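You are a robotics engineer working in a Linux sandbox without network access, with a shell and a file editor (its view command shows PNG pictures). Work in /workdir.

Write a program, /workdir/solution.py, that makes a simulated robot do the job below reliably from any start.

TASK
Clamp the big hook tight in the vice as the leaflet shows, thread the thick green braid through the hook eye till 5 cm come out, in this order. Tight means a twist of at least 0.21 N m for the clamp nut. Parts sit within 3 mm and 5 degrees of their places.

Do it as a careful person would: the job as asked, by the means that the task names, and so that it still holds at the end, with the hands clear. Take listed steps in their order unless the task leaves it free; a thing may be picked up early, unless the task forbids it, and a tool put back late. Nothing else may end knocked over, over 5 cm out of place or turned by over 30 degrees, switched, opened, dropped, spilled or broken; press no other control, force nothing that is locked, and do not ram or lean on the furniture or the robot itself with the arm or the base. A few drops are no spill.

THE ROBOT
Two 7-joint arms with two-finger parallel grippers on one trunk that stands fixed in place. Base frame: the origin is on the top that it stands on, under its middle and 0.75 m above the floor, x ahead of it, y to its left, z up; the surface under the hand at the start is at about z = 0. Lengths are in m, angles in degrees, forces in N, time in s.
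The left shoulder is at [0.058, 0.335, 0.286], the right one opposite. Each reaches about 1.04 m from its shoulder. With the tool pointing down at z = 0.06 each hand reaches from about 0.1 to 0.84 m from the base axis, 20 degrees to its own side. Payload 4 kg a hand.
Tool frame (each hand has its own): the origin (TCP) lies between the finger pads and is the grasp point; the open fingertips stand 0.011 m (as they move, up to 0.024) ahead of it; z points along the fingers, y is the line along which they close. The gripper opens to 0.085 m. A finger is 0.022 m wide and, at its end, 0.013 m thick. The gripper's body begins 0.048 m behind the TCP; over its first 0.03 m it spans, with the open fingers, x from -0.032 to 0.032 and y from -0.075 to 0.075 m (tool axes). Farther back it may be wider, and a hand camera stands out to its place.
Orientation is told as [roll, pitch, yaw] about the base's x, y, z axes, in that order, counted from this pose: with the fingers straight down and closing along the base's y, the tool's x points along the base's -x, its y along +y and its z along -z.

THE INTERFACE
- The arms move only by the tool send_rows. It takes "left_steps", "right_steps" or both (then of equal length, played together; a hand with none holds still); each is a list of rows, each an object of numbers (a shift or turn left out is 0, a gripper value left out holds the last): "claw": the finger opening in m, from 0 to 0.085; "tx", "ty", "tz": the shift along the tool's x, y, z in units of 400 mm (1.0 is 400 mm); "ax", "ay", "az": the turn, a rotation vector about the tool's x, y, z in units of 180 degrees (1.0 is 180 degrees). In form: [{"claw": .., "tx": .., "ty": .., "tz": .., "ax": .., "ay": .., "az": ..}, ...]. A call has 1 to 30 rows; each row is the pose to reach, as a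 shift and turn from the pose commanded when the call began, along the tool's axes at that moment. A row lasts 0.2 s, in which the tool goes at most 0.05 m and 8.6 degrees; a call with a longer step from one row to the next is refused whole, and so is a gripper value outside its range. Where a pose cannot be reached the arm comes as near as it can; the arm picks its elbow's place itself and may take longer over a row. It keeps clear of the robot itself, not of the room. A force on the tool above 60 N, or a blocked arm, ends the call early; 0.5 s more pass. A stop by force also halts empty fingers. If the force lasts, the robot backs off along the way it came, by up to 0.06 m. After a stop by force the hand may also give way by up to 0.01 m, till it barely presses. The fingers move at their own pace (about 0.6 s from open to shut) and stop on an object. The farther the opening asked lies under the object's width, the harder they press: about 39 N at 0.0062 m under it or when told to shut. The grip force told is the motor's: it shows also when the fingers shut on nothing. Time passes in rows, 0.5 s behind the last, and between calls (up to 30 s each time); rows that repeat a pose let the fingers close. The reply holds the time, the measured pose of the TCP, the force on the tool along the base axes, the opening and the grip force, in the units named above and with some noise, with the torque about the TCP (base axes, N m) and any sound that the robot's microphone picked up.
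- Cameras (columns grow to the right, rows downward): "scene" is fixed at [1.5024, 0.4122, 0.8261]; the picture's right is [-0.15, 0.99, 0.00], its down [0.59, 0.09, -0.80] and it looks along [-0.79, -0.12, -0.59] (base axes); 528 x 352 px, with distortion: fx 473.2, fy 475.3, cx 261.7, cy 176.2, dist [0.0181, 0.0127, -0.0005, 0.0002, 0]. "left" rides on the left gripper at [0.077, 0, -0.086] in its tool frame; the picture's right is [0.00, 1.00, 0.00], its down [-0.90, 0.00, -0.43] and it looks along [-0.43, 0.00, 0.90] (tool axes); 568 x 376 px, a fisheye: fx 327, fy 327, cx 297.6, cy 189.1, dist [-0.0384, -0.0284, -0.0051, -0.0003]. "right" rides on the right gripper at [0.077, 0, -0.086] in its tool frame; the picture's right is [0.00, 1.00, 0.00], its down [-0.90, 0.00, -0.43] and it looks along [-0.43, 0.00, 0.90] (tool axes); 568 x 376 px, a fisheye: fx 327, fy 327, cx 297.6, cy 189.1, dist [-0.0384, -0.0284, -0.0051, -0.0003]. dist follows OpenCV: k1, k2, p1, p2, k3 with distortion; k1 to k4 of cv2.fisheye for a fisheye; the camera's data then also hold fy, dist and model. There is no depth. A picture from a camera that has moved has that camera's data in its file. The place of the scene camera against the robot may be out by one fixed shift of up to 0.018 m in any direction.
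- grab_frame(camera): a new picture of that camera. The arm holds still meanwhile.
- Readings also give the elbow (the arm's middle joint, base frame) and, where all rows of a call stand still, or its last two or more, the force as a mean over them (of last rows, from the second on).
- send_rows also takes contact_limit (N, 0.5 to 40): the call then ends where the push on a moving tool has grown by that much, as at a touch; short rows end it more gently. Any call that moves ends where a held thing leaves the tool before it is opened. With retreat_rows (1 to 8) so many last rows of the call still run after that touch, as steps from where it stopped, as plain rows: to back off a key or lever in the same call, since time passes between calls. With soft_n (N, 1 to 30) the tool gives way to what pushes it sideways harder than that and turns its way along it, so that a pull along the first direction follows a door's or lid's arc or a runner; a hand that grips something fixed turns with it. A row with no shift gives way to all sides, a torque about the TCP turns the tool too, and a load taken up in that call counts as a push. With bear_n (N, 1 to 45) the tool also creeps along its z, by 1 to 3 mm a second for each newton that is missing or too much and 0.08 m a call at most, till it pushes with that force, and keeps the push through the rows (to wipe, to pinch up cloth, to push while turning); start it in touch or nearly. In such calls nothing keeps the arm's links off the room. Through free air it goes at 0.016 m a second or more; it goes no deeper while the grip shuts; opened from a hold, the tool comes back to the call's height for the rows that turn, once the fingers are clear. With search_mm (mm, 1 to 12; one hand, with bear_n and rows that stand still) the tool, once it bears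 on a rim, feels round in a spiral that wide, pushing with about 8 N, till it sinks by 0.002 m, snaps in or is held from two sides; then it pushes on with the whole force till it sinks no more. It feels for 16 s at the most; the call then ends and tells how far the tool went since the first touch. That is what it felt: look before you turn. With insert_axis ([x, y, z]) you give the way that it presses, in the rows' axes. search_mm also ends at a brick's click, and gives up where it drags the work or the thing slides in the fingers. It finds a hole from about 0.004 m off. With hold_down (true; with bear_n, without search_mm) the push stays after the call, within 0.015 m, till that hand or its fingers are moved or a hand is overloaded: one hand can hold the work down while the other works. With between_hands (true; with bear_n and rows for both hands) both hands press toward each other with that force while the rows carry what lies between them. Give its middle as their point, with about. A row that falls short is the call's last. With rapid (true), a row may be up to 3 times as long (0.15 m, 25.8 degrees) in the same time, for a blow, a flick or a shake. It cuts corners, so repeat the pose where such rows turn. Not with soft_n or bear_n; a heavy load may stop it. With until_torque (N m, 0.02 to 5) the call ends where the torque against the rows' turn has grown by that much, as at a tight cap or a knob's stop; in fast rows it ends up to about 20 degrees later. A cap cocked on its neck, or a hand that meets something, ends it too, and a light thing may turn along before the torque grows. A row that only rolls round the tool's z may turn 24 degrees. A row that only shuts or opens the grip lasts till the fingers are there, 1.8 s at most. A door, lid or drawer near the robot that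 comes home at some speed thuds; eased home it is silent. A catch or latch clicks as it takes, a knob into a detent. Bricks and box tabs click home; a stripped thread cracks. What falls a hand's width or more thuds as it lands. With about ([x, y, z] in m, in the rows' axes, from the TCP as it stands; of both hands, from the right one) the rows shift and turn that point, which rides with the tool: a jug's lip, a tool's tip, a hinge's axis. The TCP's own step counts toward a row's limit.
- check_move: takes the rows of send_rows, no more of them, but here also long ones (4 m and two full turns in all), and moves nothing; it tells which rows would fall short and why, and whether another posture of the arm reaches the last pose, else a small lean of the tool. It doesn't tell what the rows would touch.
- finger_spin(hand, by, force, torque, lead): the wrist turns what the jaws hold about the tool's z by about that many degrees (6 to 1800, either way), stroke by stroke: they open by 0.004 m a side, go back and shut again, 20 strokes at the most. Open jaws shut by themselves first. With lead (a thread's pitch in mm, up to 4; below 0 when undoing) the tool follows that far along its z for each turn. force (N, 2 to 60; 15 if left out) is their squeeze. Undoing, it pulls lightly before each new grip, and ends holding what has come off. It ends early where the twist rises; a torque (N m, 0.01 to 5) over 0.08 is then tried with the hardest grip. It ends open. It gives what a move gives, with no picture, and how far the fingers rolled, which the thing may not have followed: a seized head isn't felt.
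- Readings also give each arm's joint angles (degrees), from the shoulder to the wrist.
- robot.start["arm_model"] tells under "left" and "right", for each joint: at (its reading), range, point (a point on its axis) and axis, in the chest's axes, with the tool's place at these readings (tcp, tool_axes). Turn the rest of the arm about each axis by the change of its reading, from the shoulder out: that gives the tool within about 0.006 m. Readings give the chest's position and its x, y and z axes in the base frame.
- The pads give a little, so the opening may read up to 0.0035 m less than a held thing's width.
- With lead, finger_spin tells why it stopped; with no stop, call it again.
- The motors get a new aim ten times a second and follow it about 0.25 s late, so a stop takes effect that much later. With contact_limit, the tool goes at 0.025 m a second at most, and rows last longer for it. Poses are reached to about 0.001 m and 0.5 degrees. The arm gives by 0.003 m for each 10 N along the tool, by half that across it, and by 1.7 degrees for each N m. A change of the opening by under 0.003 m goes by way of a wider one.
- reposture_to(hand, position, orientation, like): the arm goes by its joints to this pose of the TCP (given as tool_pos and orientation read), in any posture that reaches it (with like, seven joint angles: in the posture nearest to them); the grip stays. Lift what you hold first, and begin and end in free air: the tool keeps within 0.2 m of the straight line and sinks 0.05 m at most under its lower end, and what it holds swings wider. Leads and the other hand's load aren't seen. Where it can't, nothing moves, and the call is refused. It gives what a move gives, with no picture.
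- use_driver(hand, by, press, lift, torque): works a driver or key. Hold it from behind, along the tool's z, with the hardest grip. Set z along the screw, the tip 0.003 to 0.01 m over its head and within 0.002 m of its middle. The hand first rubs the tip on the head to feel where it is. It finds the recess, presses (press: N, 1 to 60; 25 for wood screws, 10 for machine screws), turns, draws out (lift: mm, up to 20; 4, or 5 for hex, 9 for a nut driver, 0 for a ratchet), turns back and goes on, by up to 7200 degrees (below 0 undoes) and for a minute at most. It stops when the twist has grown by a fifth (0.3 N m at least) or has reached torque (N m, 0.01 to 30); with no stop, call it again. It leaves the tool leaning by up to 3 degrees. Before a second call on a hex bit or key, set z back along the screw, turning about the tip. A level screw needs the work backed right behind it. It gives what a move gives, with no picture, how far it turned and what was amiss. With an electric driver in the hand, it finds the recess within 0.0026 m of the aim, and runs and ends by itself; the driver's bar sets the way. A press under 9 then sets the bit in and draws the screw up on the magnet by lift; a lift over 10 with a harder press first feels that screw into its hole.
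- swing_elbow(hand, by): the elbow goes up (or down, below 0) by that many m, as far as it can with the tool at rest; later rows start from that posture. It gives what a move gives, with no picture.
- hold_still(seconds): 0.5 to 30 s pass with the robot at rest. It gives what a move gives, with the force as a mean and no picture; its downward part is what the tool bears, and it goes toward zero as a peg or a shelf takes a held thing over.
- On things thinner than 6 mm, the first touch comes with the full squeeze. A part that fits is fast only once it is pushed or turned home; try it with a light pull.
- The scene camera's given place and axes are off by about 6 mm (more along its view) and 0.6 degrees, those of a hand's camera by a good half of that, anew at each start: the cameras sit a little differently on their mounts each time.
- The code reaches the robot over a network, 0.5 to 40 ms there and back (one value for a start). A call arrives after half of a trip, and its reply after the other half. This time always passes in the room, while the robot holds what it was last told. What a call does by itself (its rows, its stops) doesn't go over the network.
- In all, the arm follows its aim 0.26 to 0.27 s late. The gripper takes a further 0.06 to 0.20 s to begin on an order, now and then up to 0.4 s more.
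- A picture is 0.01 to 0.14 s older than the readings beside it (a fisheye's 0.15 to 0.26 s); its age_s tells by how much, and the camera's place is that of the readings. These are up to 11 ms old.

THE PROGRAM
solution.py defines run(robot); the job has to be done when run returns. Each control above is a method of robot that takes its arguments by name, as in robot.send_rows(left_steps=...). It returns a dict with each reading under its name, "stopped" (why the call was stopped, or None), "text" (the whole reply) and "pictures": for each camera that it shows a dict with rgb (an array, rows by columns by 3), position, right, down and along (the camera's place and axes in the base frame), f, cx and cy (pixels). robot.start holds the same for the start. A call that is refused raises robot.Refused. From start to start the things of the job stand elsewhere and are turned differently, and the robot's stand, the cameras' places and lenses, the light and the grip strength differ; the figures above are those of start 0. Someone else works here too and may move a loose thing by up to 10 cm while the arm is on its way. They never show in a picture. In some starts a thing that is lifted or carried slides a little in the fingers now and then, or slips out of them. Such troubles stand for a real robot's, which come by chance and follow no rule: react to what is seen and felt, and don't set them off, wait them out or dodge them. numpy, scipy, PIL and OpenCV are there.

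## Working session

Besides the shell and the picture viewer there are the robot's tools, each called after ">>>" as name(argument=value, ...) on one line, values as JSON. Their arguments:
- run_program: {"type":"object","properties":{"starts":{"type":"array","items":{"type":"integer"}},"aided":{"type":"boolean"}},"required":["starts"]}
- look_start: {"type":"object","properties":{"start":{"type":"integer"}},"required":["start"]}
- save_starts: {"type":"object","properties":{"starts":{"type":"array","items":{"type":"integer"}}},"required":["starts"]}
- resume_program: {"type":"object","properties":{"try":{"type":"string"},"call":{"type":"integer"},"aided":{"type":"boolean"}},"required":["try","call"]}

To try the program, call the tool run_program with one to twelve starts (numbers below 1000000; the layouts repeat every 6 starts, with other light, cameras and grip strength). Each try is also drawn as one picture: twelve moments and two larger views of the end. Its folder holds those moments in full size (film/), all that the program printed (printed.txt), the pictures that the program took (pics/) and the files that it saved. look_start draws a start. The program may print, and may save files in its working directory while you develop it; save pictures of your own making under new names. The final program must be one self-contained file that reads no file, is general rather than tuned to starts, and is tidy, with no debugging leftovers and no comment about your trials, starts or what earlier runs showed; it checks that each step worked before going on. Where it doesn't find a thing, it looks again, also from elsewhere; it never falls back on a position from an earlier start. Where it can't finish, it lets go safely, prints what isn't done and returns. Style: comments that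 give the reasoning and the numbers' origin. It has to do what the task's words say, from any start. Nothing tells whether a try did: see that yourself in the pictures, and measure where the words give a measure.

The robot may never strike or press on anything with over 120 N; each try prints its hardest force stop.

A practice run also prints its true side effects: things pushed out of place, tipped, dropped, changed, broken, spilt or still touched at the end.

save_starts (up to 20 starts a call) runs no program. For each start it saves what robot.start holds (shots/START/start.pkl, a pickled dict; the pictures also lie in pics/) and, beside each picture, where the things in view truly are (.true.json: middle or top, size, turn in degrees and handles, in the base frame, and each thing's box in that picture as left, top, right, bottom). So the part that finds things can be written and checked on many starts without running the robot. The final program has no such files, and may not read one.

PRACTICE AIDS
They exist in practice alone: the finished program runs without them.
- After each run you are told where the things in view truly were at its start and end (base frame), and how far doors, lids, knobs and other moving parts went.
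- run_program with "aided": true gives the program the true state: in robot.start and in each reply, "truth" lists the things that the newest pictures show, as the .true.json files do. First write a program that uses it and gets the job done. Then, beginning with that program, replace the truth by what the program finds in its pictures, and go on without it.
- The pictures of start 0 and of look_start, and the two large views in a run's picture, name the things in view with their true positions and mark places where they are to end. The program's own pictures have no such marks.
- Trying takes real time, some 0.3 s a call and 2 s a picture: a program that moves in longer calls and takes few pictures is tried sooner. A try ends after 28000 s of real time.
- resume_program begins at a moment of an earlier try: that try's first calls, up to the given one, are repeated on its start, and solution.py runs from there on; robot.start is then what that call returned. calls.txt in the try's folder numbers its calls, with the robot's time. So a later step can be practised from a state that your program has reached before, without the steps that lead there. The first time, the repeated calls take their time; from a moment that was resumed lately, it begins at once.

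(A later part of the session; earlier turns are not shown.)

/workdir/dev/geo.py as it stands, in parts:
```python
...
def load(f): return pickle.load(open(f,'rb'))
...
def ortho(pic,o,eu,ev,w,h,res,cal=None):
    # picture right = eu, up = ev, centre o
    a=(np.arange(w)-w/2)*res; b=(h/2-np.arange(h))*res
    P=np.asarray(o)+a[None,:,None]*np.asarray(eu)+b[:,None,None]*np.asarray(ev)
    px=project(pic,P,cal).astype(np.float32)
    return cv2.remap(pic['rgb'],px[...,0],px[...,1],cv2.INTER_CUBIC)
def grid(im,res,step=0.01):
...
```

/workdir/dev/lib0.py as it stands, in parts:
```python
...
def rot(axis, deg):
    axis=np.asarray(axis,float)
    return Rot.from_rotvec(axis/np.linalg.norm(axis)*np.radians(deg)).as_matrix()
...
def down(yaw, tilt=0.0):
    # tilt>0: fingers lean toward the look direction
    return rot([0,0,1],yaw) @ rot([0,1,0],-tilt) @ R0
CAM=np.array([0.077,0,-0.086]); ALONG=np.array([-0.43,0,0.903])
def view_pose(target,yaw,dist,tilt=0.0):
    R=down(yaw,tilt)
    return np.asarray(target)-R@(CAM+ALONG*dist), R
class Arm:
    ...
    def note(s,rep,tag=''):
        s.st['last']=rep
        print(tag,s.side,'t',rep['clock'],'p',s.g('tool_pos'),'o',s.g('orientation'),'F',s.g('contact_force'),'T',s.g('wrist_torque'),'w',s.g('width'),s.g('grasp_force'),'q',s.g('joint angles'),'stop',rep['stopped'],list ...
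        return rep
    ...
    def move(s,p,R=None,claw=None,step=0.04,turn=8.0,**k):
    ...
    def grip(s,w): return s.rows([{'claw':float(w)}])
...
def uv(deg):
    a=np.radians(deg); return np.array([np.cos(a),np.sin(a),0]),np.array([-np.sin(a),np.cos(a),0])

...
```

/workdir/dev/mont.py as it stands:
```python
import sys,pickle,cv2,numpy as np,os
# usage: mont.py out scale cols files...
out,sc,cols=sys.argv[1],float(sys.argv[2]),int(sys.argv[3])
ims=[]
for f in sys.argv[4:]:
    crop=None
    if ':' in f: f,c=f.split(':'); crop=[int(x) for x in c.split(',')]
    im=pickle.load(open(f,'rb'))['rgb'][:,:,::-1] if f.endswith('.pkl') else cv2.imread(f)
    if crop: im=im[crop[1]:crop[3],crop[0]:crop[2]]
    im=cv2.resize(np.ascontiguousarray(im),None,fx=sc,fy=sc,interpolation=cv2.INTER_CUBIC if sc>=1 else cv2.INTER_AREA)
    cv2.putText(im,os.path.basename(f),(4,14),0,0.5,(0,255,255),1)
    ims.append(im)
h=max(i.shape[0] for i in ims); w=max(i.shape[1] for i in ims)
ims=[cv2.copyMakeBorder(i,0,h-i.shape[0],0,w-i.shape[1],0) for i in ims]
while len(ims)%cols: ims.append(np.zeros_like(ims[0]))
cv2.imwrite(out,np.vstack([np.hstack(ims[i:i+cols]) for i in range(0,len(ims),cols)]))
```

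>>> run_program(starts=[0,6], aided=true)

```text
start 0: the program ran to its end; ended at 61 s after 66 calls; force stops 0; side effects: sea braid is still touched; picture: runs/009_start0/film.png
truly, at the start (base frame, m): big hook middle [0.658, 0.279, 0.023], turned 40.0 degrees; clamp disc middle [0.746, 0.354, 0.015], turned 40.0 degrees; clamp nut middle [0.8, 0.399, 0.019], turned 40.0 degrees; thick green braid middle [0.634, 0.391, 0.012]; hook eye top [0.705, 0.294, 0.023], turned 40.0 degrees; rubber stamp middle [0.431, 0.629, 0.039], turned 135.0 degrees; vice leaflet middle [0.24, 0.184, 0.133], turned 45.0 degrees; lid middle [0.279, 0.633, 0.059], turned 45.0 degrees; batch card middle [0.527, 0.647, 0.0], turned 45.0 degrees; tying vice middle [0.495, 0.177, 0.053], turned 45.0 degrees; kitchen scale middle [0.417, 0.445, 0.009], turned 45.0 degrees; batch card middle [0.601, 0.566, 0.0], turned 49.0 degrees; ink pad middle [0.453, 0.742, 0.008], turned 45.0 degrees; kitchen scale tare button middle [0.517, 0.423, 0.019], slid to -0.0 (shut 0.0, open 0.002); rig tub middle [0.279, 0.633, 0.03], turned 45.0 degrees; ink pad lid middle [0.401, 0.794, 0.016], turned to 180.0 degrees (shut 0.0, open 180.0)
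truly, at the end (base frame, m): big hook middle [0.658, 0.279, 0.023], turned 40.0 degrees; clamp disc middle [0.746, 0.354, 0.015], turned 40.0 degrees; clamp nut middle [0.8, 0.399, 0.019], turned 40.0 degrees; thick green braid middle [0.635, 0.397, 0.013]; hook eye top [0.705, 0.294, 0.023], turned 40.0 degrees; vice parts board middle [0.68, 0.37, 0.011], turned 40.0 degrees; batch card middle [0.601, 0.566, 0.0], turned 49.0 degrees; kitchen scale tare button middle [0.517, 0.423, 0.019], slid to -0.0 (shut 0.0, open 0.002); vice leaflet middle [0.24, 0.184, 0.133], turned 45.0 degrees; batch card middle [0.527, 0.647, 0.0], turned 45.0 degrees; tying vice middle [0.495, 0.177, 0.053], turned 45.0 degrees; kitchen scale middle [0.417, 0.445, 0.009], turned 45.0 degrees; rubber stamp middle [0.431, 0.629, 0.039], turned 135.0 degrees; ink pad middle [0.453, 0.742, 0.008], turned 45.0 degrees
truly, parts that move: kitchen scale tare button slides from 0 (shut) to 2 (open) mm: -0 at the start, -0 to -0 on the way, -0 at the end; ink pad lid turns from 0 (shut) to 180 (open) degrees: 180 at the start, 180 to 180 on the way, 180 at the end
0 0.033 0.0115 0.0002 28.6 0.0332 [[[0.553, 0.347, 0.01], [0.579, 0.324, 0.01], [0.75, 0.485, 0.021], [0.75, 0.485, 0.021]]]
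1 0.03 0.0115 0.0 32.0 0.0302 [[[0.553, 0.347, 0.01], [0.579, 0.324, 0.01], [0.75, 0.484, 0.021], [0.75, 0.484, 0.021]]]
2 0.027 0.0115 0.0 32.6 0.0266 [[[0.553, 0.347, 0.01], [0.579, 0.324, 0.01], [0.754, 0.477, 0.023], [0.754, 0.477, 0.023]]]
3 0.036 0.0115 0.0001 32.3 0.0355 [[[0.553, 0.347, 0.01], [0.579, 0.324, 0.01], [0.751, 0.483, 0.021], [0.751, 0.483, 0.021]]]
4 0.0315 0.0115 0.0 32.3 0.0311 [[[0.553, 0.35, 0.01], [0.576, 0.328, 0.01], [0.74, 0.496, 0.023], [0.74, 0.496, 0.023]]]
5 0.0285 0.0115 0.0 31.9 0.0287 [[[0.553, 0.35, 0.01], [0.574, 0.329, 0.01], [0.736, 0.475, 0.02], [0.734, 0.498, 0.024]]]
6 0.0345 0.0115 0.0001 32.3 0.0342 [[[0.553, 0.35, 0.01], [0.577, 0.329, 0.01], [0.735, 0.495, 0.022], [0.735, 0.495, 0.022]]]
7 0.03 0.016 0.0 32.6 0.0299 [[[0.553, 0.35, 0.01], [0.574, 0.329, 0.01], [0.74, 0.497, 0.019], [0.74, 0.497, 0.019]]]
8 0.027 0.016 0.0001 31.5 0.0277 [[[0.554, 0.35, 0.01], [0.575, 0.33, 0.01], [0.742, 0.497, 0.019], [0.742, 0.497, 0.019]]]
9 0.036 0.016 0.0 32.1 0.0369 [[[0.554, 0.35, 0.01], [0.575, 0.33, 0.01], [0.73, 0.469, 0.024], [0.725, 0.492, 0.019]]]
10 0.033 0.016 0.0 32.9 0.0333 [[[0.554, 0.35, 0.01], [0.575, 0.33, 0.01], [0.737, 0.494, 0.019], [0.737, 0.494, 0.019]]]

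start 6: the program ran to its end; ended at 62 s after 66 calls; force stops 0; side effects: none; picture: runs/009_start6/film.png
truly, at the start (base frame, m): big hook middle [0.658, 0.279, 0.023], turned 40.0 degrees; clamp disc middle [0.746, 0.354, 0.015], turned 40.0 degrees; clamp nut middle [0.8, 0.399, 0.019], turned 40.0 degrees; thick green braid middle [0.634, 0.391, 0.012]; hook eye top [0.705, 0.294, 0.023], turned 40.0 degrees; vice leaflet middle [0.24, 0.184, 0.133], turned 45.0 degrees; tying vice middle [0.495, 0.177, 0.053], turned 45.0 degrees; kitchen scale middle [0.417, 0.445, 0.009], turned 45.0 degrees; kitchen scale tare button middle [0.517, 0.423, 0.019], slid to -0.0 (shut 0.0, open 0.002); rubber stamp middle [0.431, 0.629, 0.039], turned 135.0 degrees; lid middle [0.279, 0.633, 0.059], turned 45.0 degrees; rig tub middle [0.279, 0.633, 0.03], turned 45.0 degrees; batch card middle [0.601, 0.566, 0.0], turned 49.0 degrees; batch card middle [0.527, 0.647, 0.0], turned 45.0 degrees; vice parts board middle [0.68, 0.37, 0.011], turned 40.0 degrees; ink pad middle [0.453, 0.742, 0.008], turned 45.0 degrees
truly, at the end (base frame, m): big hook middle [0.658, 0.28, 0.023], turned 40.0 degrees; clamp disc middle [0.746, 0.354, 0.015], turned 40.0 degrees; clamp nut middle [0.8, 0.399, 0.019], turned 40.0 degrees; thick green braid middle [0.635, 0.395, 0.011]; hook eye top [0.705, 0.294, 0.023], turned 40.0 degrees; vice parts board middle [0.68, 0.37, 0.011], turned 40.0 degrees; batch card middle [0.601, 0.566, 0.0], turned 49.0 degrees; kitchen scale tare button middle [0.517, 0.423, 0.019], slid to -0.0 (shut 0.0, open 0.002); batch card middle [0.527, 0.647, 0.0], turned 45.0 degrees; vice leaflet middle [0.24, 0.184, 0.133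], turned 45.0 degrees; tying vice middle [0.495, 0.177, 0.053], turned 45.0 degrees; kitchen scale middle [0.417, 0.445, 0.009], turned 45.0 degrees; rubber stamp middle [0.431, 0.629, 0.039], turned 135.0 degrees; ink pad middle [0.453, 0.742, 0.008], turned 45.0 degrees
truly, parts that move: kitchen scale tare button slides from 0 (shut) to 2 (open) mm: -0 at the start, -0 to -0 on the way, -0 at the end
0 0.033 0.0115 0.0 36.4 0.0325 [[[0.553, 0.347, 0.01], [0.579, 0.324, 0.01], [0.75, 0.483, 0.021], [0.75, 0.483, 0.021]]]
1 0.03 0.0115 0.0001 36.4 0.0306 [[[0.553, 0.347, 0.01], [0.579, 0.324, 0.01], [0.75, 0.484, 0.021], [0.75, 0.484, 0.021]]]
2 0.027 0.0115 0.0002 36.9 0.0273 [[[0.553, 0.347, 0.01], [0.579, 0.324, 0.01], [0.749, 0.484, 0.021], [0.749, 0.484, 0.021]]]
3 0.036 0.0115 0.0 36.6 0.0357 [[[0.553, 0.347, 0.01], [0.579, 0.324, 0.01], [0.75, 0.483, 0.021], [0.75, 0.483, 0.021]]]
4 0.0315 0.0115 0.0 36.6 0.0324 [[[0.553, 0.347, 0.01], [0.579, 0.324, 0.01], [0.752, 0.481, 0.021], [0.752, 0.481, 0.021]]]
5 0.0285 0.0115 0.0 36.6 0.0286 [[[0.553, 0.347, 0.01], [0.579, 0.324, 0.01], [0.75, 0.485, 0.021], [0.75, 0.485, 0.021]]]
6 0.0345 0.0115 0.0 36.2 0.035 [[[0.553, 0.347, 0.01], [0.579, 0.324, 0.01], [0.75, 0.485, 0.021], [0.75, 0.485, 0.021]]]
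7 0.03 0.016 0.0001 42.9 0.03 [[[0.553, 0.347, 0.01], [0.579, 0.325, 0.01], [0.755, 0.475, 0.021], [0.755, 0.475, 0.021]]]
8 0.027 0.016 0.0 41.2 0.0262 [[[0.553, 0.347, 0.01], [0.58, 0.325, 0.01], [0.75, 0.485, 0.021], [0.75, 0.485, 0.021]]]
9 0.036 0.016 0.0001 40.9 0.035 [[[0.553, 0.347, 0.01], [0.577, 0.325, 0.01], [0.738, 0.487, 0.029], [0.738, 0.487, 0.029]]]
10 0.033 0.016 0.0 37.0 0.0327 [[[0.554, 0.35, 0.01], [0.577, 0.328, 0.01], [0.728, 0.495, 0.01], [0.728, 0.495, 0.01]]]
```

```bash
cd /workdir; python dev/mont.py v/a.png 1.5 6 $(for s in 0 6; do for b in 00 01 02 03 04 05 06 07 08 09 10 10; do echo runs/009_start$s/g$b.pkl:220,140,370,270; done; done)
```

```text
(no output)
```

View /workdir/v/a.png

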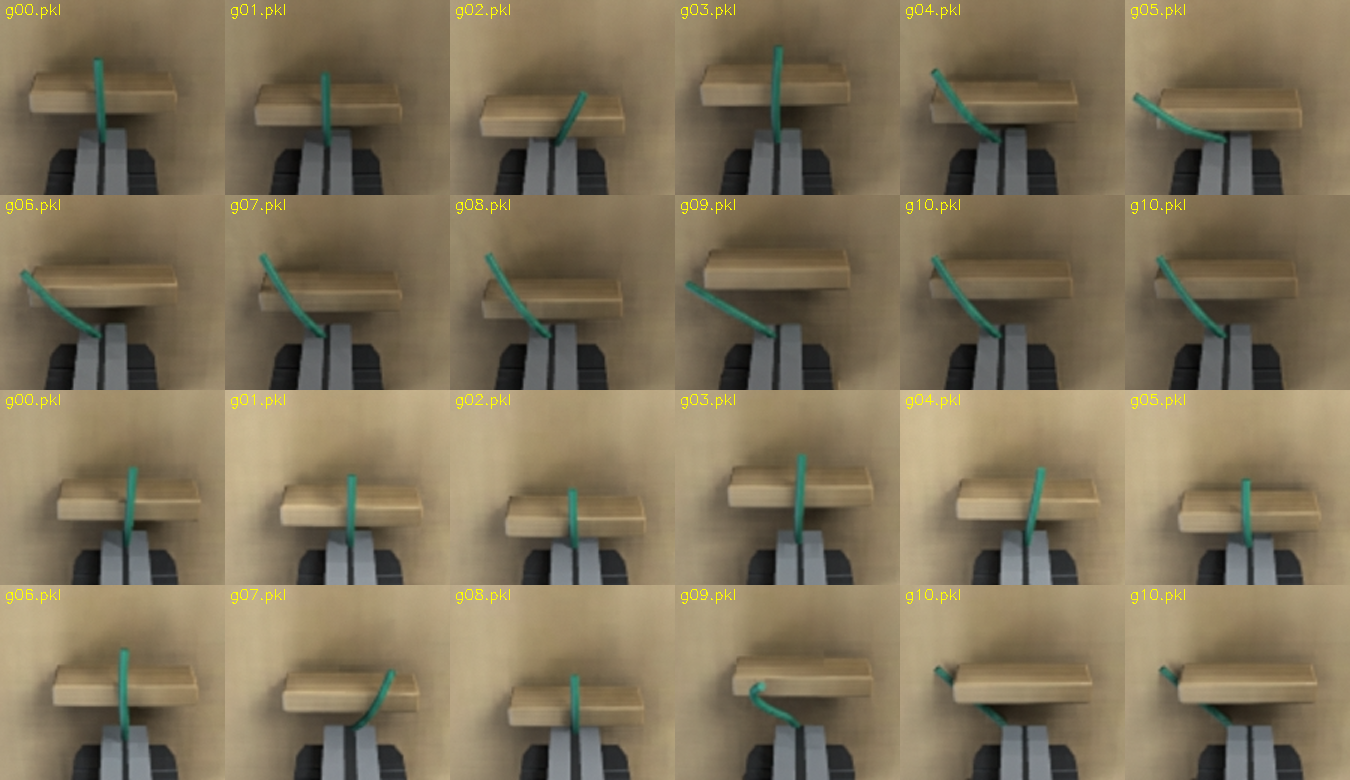

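```bash
cd /workdir; cat > dev/e8.py <<'E'
def run(robot):
    st={'last':robot.start}; L=Arm(robot,'left',st); Rr=Arm(robot,'right',st)
    def quiet(rep,tag=''):
        st['last']=rep; return rep
    L.note=quiet; Rr.note=quiet
    def say(t):
        print(t,st['last']['clock'],'L',L.g('tool_pos'),L.g('contact_force'),L.g('width'),L.g('grasp_force'),'R',Rr.g('tool_pos'),Rr.g('contact_force'),Rr.g('width'),Rr.g('grasp_force'),st['last']['stopped'])
    L.note(robot.hold_still(seconds=0.5))
    u,v=uv(45); E=np.array([0.5378,0.1932,0.078])
    L.move(L.p+0.06*Z,step=0.02)
    hu,hv=uv(40); tip=np.array([0.7493,0.4843,0.021])
    g=tip-0.033*hu; g[2]=0.0115+0.024
    R=down(-140)
    L.move(g+0.14*Z,R,claw=0.012); L.move(g+0.02*Z,R); L.move(g,R,step=0.01); L.fine(g,R,n=1); L.grip(0); L.pic('b2')
    L.move(g+0.10*Z,R,step=0.02)
    R=down(-225)
    def tool(pad,R): return pad-R[:,2]*0.016
    L.move(tool(E+0.05*v+0.05*Z,R),R,step=0.025)
    RL=rot(v,20)@down(-225,15)
    L.move(tool(E+0.045*v,RL),RL,step=0.02)
    RR=rot(v,-20)@rot(u,45)@down(-225)
    corner=np.array([-0.011,0,0.024])
    p=E-0.06*v-RR@corner
    Rr.move([0.55,-0.1,0.25],down(-180),claw=0.03); Rr.move(p-0.05*v+0.05*Z,RR); Rr.move(p+0.035*v,RR)
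    def tipnow(n):
        pic=L.pic('l'+n); Rr.pic('r'+n)
        c=np.array([t['corners'] for t in pic['truth'] if 'braid' in t['name']][0]); t=c[np.argmin(c@v)]
        print(n,'tip',np.round([(t-E)@u,(t-E)@v,t[2]-E[2]],4)); return t
    t=tipnow('0'); L.move(L.p+(E+0.006*v-t),RL,step=0.01)
    t=tipnow('1'); L.move(L.p+(E-0.004*v-t),RL,step=0.004)
    t=tipnow('2'); L.move(L.p-0.010*v+0.002*Z,RL,step=0.004)
    t=tipnow('3'); say('in')
    q=t+0.011*v+0.001*Z
    Rr.move(q-RR@corner-0.015*v,RR,claw=0.014,step=0.01); Rr.move(q-RR@corner,RR,step=0.005); tipnow('4'); say('at')
    Rr.grip(0); tipnow('5'); say('shut')
    Rr.move(Rr.p-0.003*v,RR,step=0.001,contact_limit=3); say('tug'); tipnow('6'); say('tug')
    L.grip(0.02); L.move(L.p+0.03*v+0.04*Z,RL,step=0.02); tipnow('7')
    Rr.move(Rr.p-0.04*v,RR,step=0.01); tipnow('8'); say('pull')
    Rr.move(Rr.p-0.015*v-0.035*Z,RR,step=0.01); tipnow('9'); say('pull')
    Rr.grip(0.02); Rr.move(Rr.p-0.04*v+0.04*Z,RR,step=0.02); tipnow('10'); L.pic('sc',cam='scene')
    robot.hold_still(seconds=5); tipnow('11')
E
cat dev/lib0.py dev/e8.py > solution.py
```

```text
(no output)
```

>>> resume_program(try="005_start0", call=114, aided=true)

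```text
start 0: the program ran to its end; ended at 385 s after 80 calls; force stops 0; side effects: none; picture: runs/010_start0/film.png
truly, at the start (base frame, m): big hook middle [0.658, 0.279, 0.023], turned 40.0 degrees; clamp disc middle [0.746, 0.354, 0.015], turned 40.0 degrees; clamp nut middle [0.8, 0.399, 0.019], turned 40.0 degrees; thick green braid middle [0.634, 0.391, 0.012]; hook eye top [0.705, 0.294, 0.023], turned 40.0 degrees; rubber stamp middle [0.431, 0.629, 0.039], turned 135.0 degrees; vice leaflet middle [0.24, 0.184, 0.133], turned 45.0 degrees; lid middle [0.279, 0.633, 0.059], turned 45.0 degrees; batch card middle [0.527, 0.647, 0.0], turned 45.0 degrees; tying vice middle [0.495, 0.177, 0.053], turned 45.0 degrees; kitchen scale middle [0.417, 0.445, 0.009], turned 45.0 degrees; batch card middle [0.601, 0.566, 0.0], turned 49.0 degrees; ink pad middle [0.453, 0.742, 0.008], turned 45.0 degrees; kitchen scale tare button middle [0.517, 0.423, 0.019], slid to -0.0 (shut 0.0, open 0.002); rig tub middle [0.279, 0.633, 0.03], turned 45.0 degrees; ink pad lid middle [0.401, 0.794, 0.016], turned to 180.0 degrees (shut 0.0, open 180.0)
truly, at the end (base frame, m): big hook middle [0.493, 0.175, 0.078], turned 46.0 degrees; clamp disc middle [0.471, 0.152, 0.086], turned 40.0 degrees; clamp nut middle [0.47, 0.152, 0.102], turned -7.0 degrees; thick green braid middle [0.563, 0.291, 0.023]; hook eye top [0.537, 0.194, 0.078], turned 46.0 degrees; tying vice middle [0.495, 0.177, 0.053], turned 45.0 degrees; kitchen scale tare button middle [0.517, 0.423, 0.019], slid to -0.0 (shut 0.0, open 0.002); vice parts board middle [0.68, 0.37, 0.011], turned 40.0 degrees; kitchen scale middle [0.417, 0.445, 0.009], turned 45.0 degrees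; vice leaflet middle [0.24, 0.184, 0.133], turned 45.0 degrees; batch card middle [0.601, 0.566, 0.0], turned 49.0 degrees; rubber stamp middle [0.431, 0.629, 0.039], turned 135.0 degrees; batch card middle [0.527, 0.647, 0.0], turned 45.0 degrees
truly, parts that move: kitchen scale tare button slides from 0 (shut) to 2 (open) mm: -0 at the start, -0 to -0 on the way, -0 at the end; ink pad lid turns from 0 (shut) to 180 (open) degrees: 180 at the start, 180 to 180 on the way, 180 at the end
0 tip [-0.0007  0.016  -0.012 ]
1 tip [ 0.      0.0054 -0.001 ]
2 tip [-0.0007 -0.0038  0.    ]
3 tip [ 0.     -0.0045 -0.008 ]
in 346.8 L [0.5325, 0.2047, 0.1072] [-0.4, -0.5, -0.3] 0.0 32.4 R [0.5714, 0.1559, 0.089] [-0.7, 0.1, 0.3] 0.0308 0.0 None
4 tip [-0.0021 -0.0038 -0.007 ]
at 351.4 L [0.5333, 0.2084, 0.1068] [-1.1, 5.9, 0.3] 0.0 32.8 R [0.553, 0.1759, 0.0793] [0.2, -5.2, -1.9] 0.0136 0.1 None
5 tip [ 0.0014 -0.0045 -0.008 ]
shut 354.7 L [0.5338, 0.2082, 0.1068] [0.4, 5.2, -0.5] 0.0 32.5 R [0.5542, 0.1755, 0.0775] [2.0, -5.6, 0.0] 0.0 29.2 None
tug 355.9 L [0.5344, 0.2083, 0.1072] [1.5, 5.4, -0.7] 0.0 32.4 R [0.5539, 0.1744, 0.0779] [-0.6, -4.4, 0.7] 0.0 31.4 None
6 tip [ 0.0007 -0.0052 -0.007 ]
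tug 358.2 L [0.5343, 0.2083, 0.1072] [2.2, 4.5, -0.7] 0.0 32.3 R [0.5538, 0.1745, 0.0779] [0.1, -5.6, 0.3] 0.0 32.0 None
7 tip [ 0.0014 -0.0045 -0.007 ]
8 tip [ 0.0007 -0.0406 -0.006 ]
pull 367.2 L [0.5132, 0.2264, 0.1457] [0.3, 0.0, 0.5] 0.0201 0.0 R [0.5795, 0.1495, 0.0792] [-0.2, 0.4, -0.1] 0.0 31.8 None
9 tip [ 0.0014 -0.0569 -0.04  ]
pull 371.0 L [0.5132, 0.2264, 0.1457] [-0.1, 0.2, -0.8] 0.0201 0.1 R [0.5907, 0.1379, 0.0451] [-0.3, -0.5, -0.6] 0.0 31.7 None
10 tip [-0.0035 -0.0137 -0.038 ]
11 tip [-0.0035 -0.0137 -0.038 ]
```

```bash
cd /workdir; python dev/mont.py v/a.png 1.3 4 $(for n in 0 1 2 3 4 5 7 8 9 10; do echo runs/010_start0/l$n.pkl:170,110,430,310 runs/010_start0/r$n.pkl:170,110,430,310; done)
```

```text
(no output)
```

View /workdir/v/a.png

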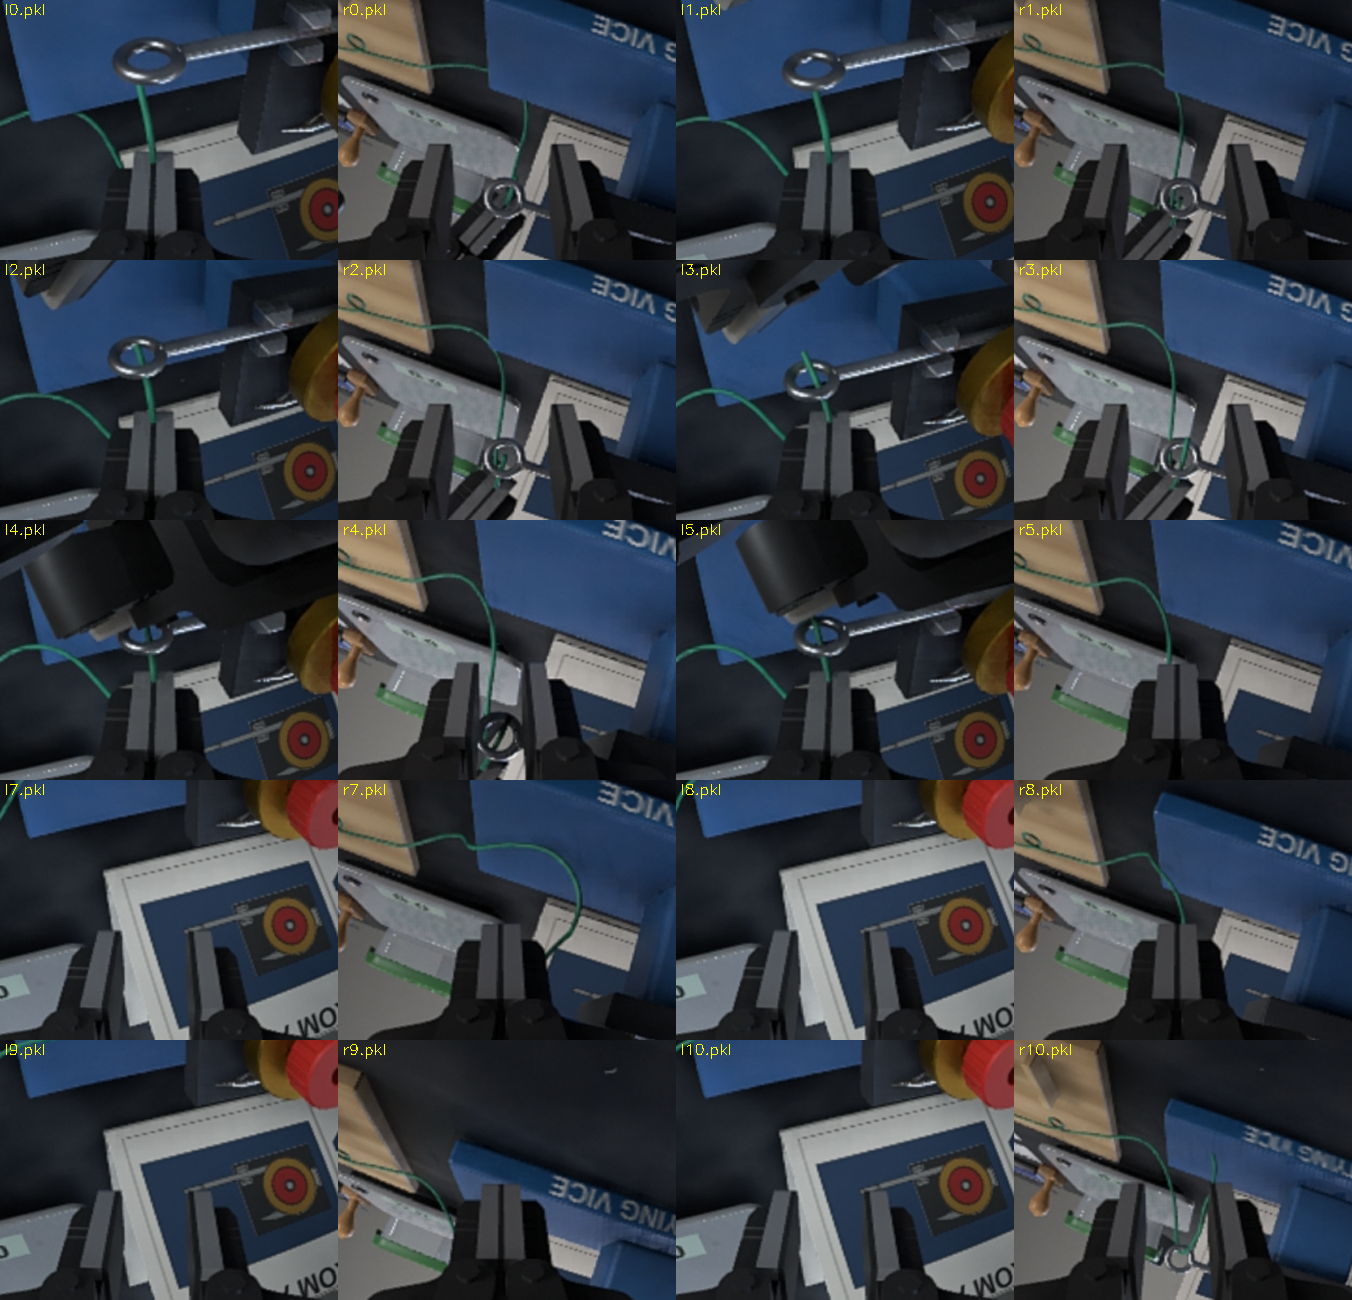

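```bash
cd /workdir; ls runs/010_start0/film runs/010_start0/pics | head -60; python - <<'E'
from PIL import Image
import glob
for f in sorted(glob.glob('runs/010_start0/film/*'))[:20]: print(f,Image.open(f).size)
E
```

```text
runs/010_start0/film:
00_306s.png
01_306s.png
02_322s.png
03_322s.png
04_340s.png
05_340s.png
06_358s.png
07_358s.png
08_377s.png
09_377s.png
10_385s.png
11_385s.png

runs/010_start0/pics:
140_left.json
140_left.png
150_left.json
150_left.png
159_left.json
159_left.png
161_right.json
161_right.png
164_left.json
164_left.png
167_right.json
167_right.png
170_left.json
170_left.png
172_right.json
172_right.png
175_left.json
175_left.png
177_right.json
177_right.png
181_left.json
181_left.png
183_right.json
183_right.png
186_left.json
186_left.png
188_right.json
188_right.png
191_left.json
191_left.png
194_right.json
194_right.png
198_left.json
198_left.png
200_right.json
200_right.png
203_left.json
203_left.png
205_right.json
205_right.png
208_left.json
208_left.png
210_right.json
210_right.png
214_left.json
runs/010_start0/film/00_306s.png (640, 400)
runs/010_start0/film/01_306s.png (640, 400)
runs/010_start0/film/02_322s.png (640, 400)
runs/010_start0/film/03_322s.png (640, 400)
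runs/010_start0/film/04_340s.png (640, 400)
runs/010_start0/film/05_340s.png (640, 400)
runs/010_start0/film/06_358s.png (640, 400)
runs/010_start0/film/07_358s.png (640, 400)
runs/010_start0/film/08_377s.png (640, 400)
runs/010_start0/film/09_377s.png (640, 400)
runs/010_start0/film/10_385s.png (640, 400)
runs/010_start0/film/11_385s.png (640, 400)
```

View /workdir/runs/010_start0/film.png

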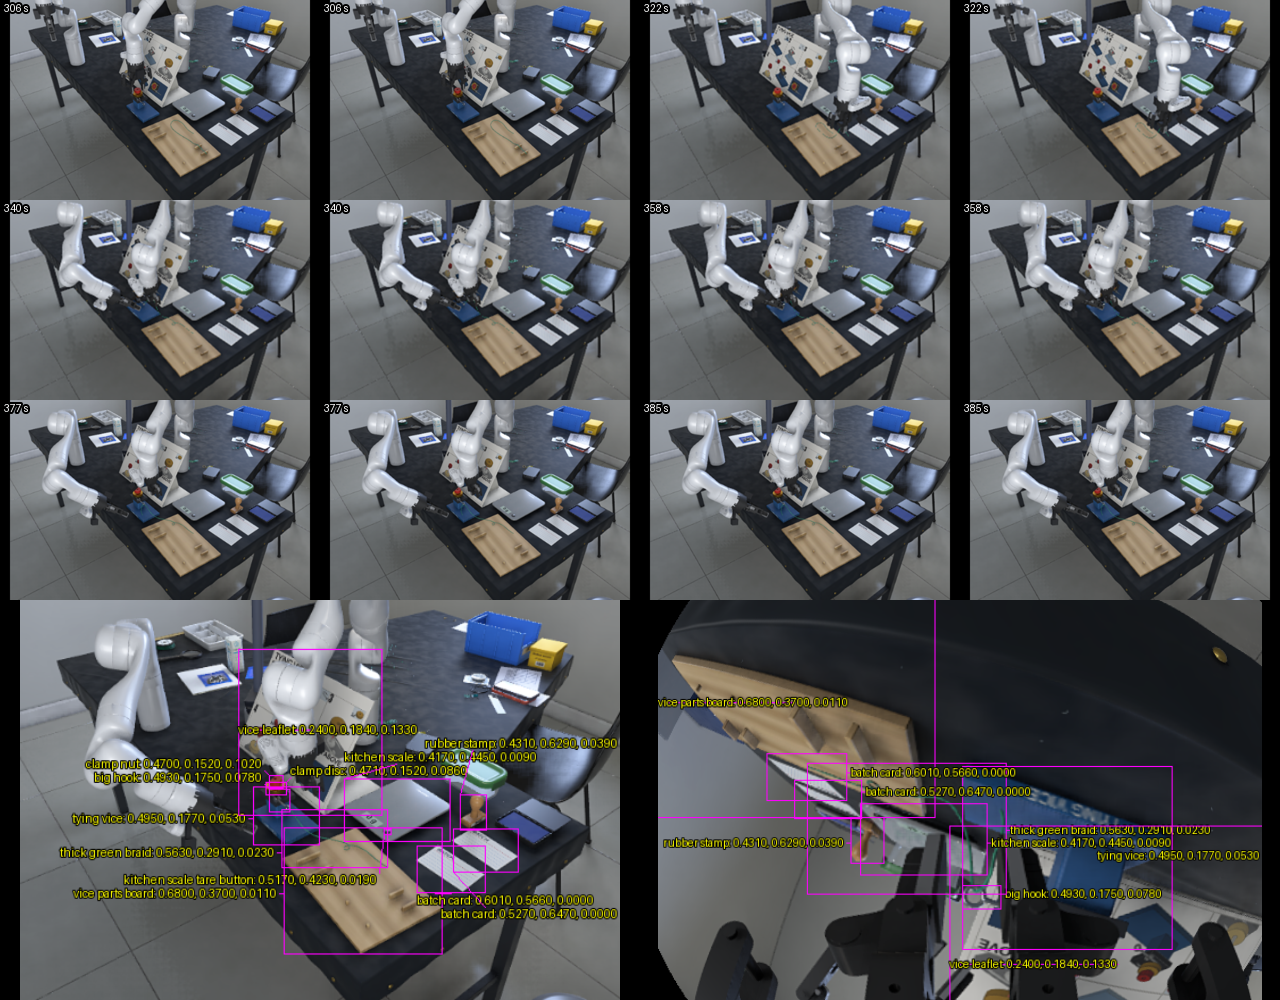

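```bash
cd /workdir; cat > dev/e9.py <<'E'
def run(robot):
    st={'last':robot.start}; L=Arm(robot,'left',st); Rr=Arm(robot,'right',st)
    def quiet(rep,tag=''):
        st['last']=rep; return rep
    L.note=quiet; Rr.note=quiet
    P=np.array([0.62,0.2,0.3])
    Rr.move([0.45,-0.2,0.33],down(-60))
    R=down(90-360*0,0); 
    p,R=view_pose(P+0.08*Z,-270+360*0,0.33,100)
    R=rot([1,0,0],65)@down(-270+180*1)
    # camera low, looks along +y
    R=rot([1,0,0],65)@down(-90)
    a=R@ALONG; print(a)
    p=P+0.08*Z-R@(CAM+ALONG*0.33)
    Rr.move(p,R,claw=0.085); print(Rr.p,p)
    for i,y in enumerate((0,-90,-180,-270)):
        L.move(P,down(y),claw=0.0); L.pic('w%d'%i,cam='right')
    L.grip(0.03); L.pic('w4',cam='right')
E
cat dev/lib0.py dev/e9.py > solution.py
```

```text
(no output)
```

>>> run_program(starts=[1])

```text
start 1: the program ran to its end; ended at 37 s after 20 calls; force stops 0; side effects: none; picture: runs/011_start1/film.png
truly, at the start (base frame, m): big hook middle [0.67, 0.288, 0.023], turned 44.0 degrees; clamp disc middle [0.752, 0.368, 0.015], turned 44.0 degrees; clamp nut middle [0.803, 0.417, 0.019], turned 44.0 degrees; thick green braid middle [0.637, 0.397, 0.012]; hook eye top [0.715, 0.305, 0.023], turned 44.0 degrees; kitchen scale middle [0.417, 0.445, 0.009], turned 45.0 degrees; kitchen scale tare button middle [0.517, 0.423, 0.019], slid to -0.0 (shut 0.0, open 0.002); vice leaflet middle [0.227, 0.182, 0.133], turned 38.0 degrees; tying vice middle [0.495, 0.177, 0.053], turned 45.0 degrees; rubber stamp middle [0.431, 0.629, 0.039], turned 135.0 degrees; lid middle [0.279, 0.633, 0.059], turned 45.0 degrees; batch card middle [0.601, 0.566, 0.0], turned 49.0 degrees; rig tub middle [0.279, 0.633, 0.03], turned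 45.0 degrees; batch card middle [0.527, 0.647, 0.0], turned 45.0 degrees; vice parts board middle [0.685, 0.38, 0.011], turned 44.0 degrees; ink pad middle [0.453, 0.742, 0.008], turned 45.0 degrees
truly, at the end (base frame, m): big hook middle [0.67, 0.288, 0.023], turned 44.0 degrees; clamp disc middle [0.752, 0.368, 0.015], turned 44.0 degrees; clamp nut middle [0.803, 0.417, 0.019], turned 44.0 degrees; thick green braid middle [0.637, 0.397, 0.012]; hook eye top [0.715, 0.305, 0.023], turned 44.0 degrees; tying vice middle [0.495, 0.177, 0.053], turned 45.0 degrees; vice parts board middle [0.685, 0.38, 0.011], turned 44.0 degrees; kitchen scale tare button middle [0.517, 0.423, 0.019], slid to -0.0 (shut 0.0, open 0.002); kitchen scale middle [0.417, 0.445, 0.009], turned 45.0 degrees; vice leaflet middle [0.227, 0.182, 0.133], turned 38.0 degrees
truly, parts that move: kitchen scale tare button slides from 0 (shut) to 2 (open) mm: -0 at the start, -0 to -0 on the way, -0 at the end
[ 9.54791801e-17  6.36670079e-01 -7.71336639e-01]
[0.6179 0.0372 0.5275] [0.62       0.03529974 0.52841022]
```

```bash
cd /workdir; python dev/mont.py v/a.png 1.2 2 runs/011_start1/w[0-3].pkl
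```

```text
(no output)
```

View /workdir/v/a.png

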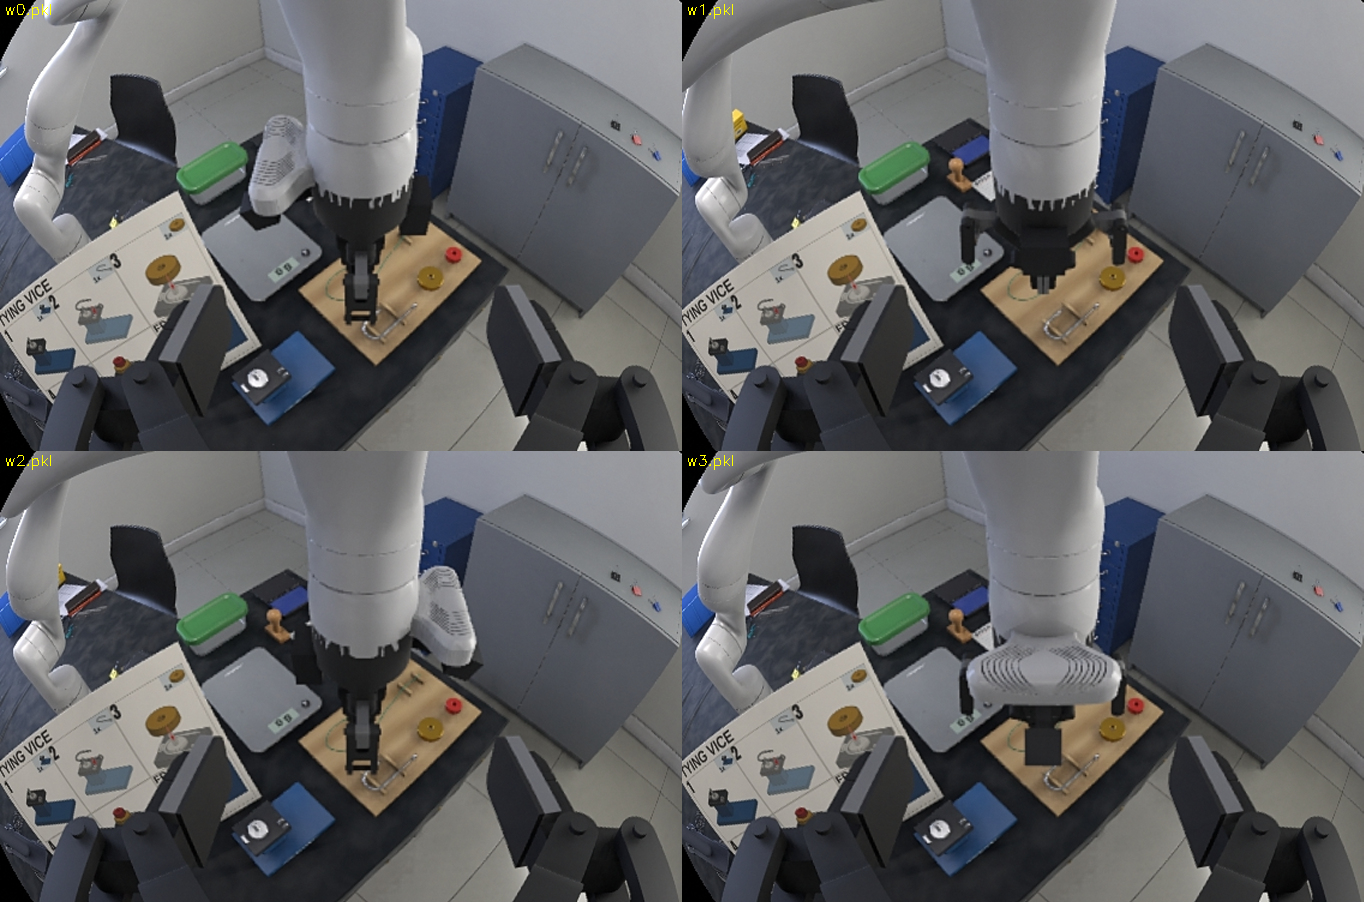

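```bash
cd /workdir; sed -i 's/R=rot(\[1,0,0\],65)@down(-90)/R=rot([1,0,0],65)@down(-270)/; s/CAM+ALONG\*0.33/CAM+ALONG*0.36/' dev/e9.py; cat dev/lib0.py dev/e9.py > solution.py
```

```text
(no output)
```

>>> run_program(starts=[1], aided=true)

```text
start 1: the program ran to its end; ended at 42 s after 21 calls; force stops 0; side effects: none; picture: runs/012_start1/film.png
truly, at the start (base frame, m): big hook middle [0.67, 0.288, 0.023], turned 44.0 degrees; clamp disc middle [0.752, 0.368, 0.015], turned 44.0 degrees; clamp nut middle [0.803, 0.417, 0.019], turned 44.0 degrees; thick green braid middle [0.637, 0.397, 0.012]; hook eye top [0.715, 0.305, 0.023], turned 44.0 degrees; kitchen scale middle [0.417, 0.445, 0.009], turned 45.0 degrees; kitchen scale tare button middle [0.517, 0.423, 0.019], slid to -0.0 (shut 0.0, open 0.002); vice leaflet middle [0.227, 0.182, 0.133], turned 38.0 degrees; tying vice middle [0.495, 0.177, 0.053], turned 45.0 degrees; rubber stamp middle [0.431, 0.629, 0.039], turned 135.0 degrees; lid middle [0.279, 0.633, 0.059], turned 45.0 degrees; batch card middle [0.601, 0.566, 0.0], turned 49.0 degrees; rig tub middle [0.279, 0.633, 0.03], turned 45.0 degrees; batch card middle [0.527, 0.647, 0.0], turned 45.0 degrees; vice parts board middle [0.685, 0.38, 0.011], turned 44.0 degrees; ink pad middle [0.453, 0.742, 0.008], turned 45.0 degrees
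truly, at the end (base frame, m): big hook middle [0.67, 0.288, 0.023], turned 44.0 degrees; clamp disc middle [0.752, 0.368, 0.015], turned 44.0 degrees; clamp nut middle [0.803, 0.417, 0.019], turned 44.0 degrees; thick green braid middle [0.637, 0.397, 0.012]; hook eye top [0.715, 0.305, 0.023], turned 44.0 degrees; tying vice middle [0.495, 0.177, 0.053], turned 45.0 degrees; vice parts board middle [0.685, 0.38, 0.011], turned 44.0 degrees; kitchen scale tare button middle [0.517, 0.423, 0.019], slid to -0.0 (shut 0.0, open 0.002); kitchen scale middle [0.417, 0.445, 0.009], turned 45.0 degrees; vice leaflet middle [0.227, 0.182, 0.133], turned 38.0 degrees
truly, parts that move: kitchen scale tare button slides from 0 (shut) to 2 (open) mm: -0 at the start, -0 to -0 on the way, -0 at the end
[-9.54791801e-17  1.00012178e+00  8.08805807e-03]
[ 0.6186 -0.0472  0.4084] [ 0.62       -0.04955977  0.41052883]
```

```bash
cd /workdir; python - <<'E'
import sys; sys.path.insert(0,'dev')
from geo import *
ims=[]
for i in (0,1,3):
    p=load(f'runs/012_start1/w{i}.pkl')
    o=p['p']+[0,0,0.09]
    ims.append(grid(ortho(p,o,[1,0,0],[0,0,1],520,560,0.0005),0.0005,0.02))
cv2.imwrite('v/a.png',np.hstack(ims)[:,:,::-1])
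E
```

```text
(no output)
```

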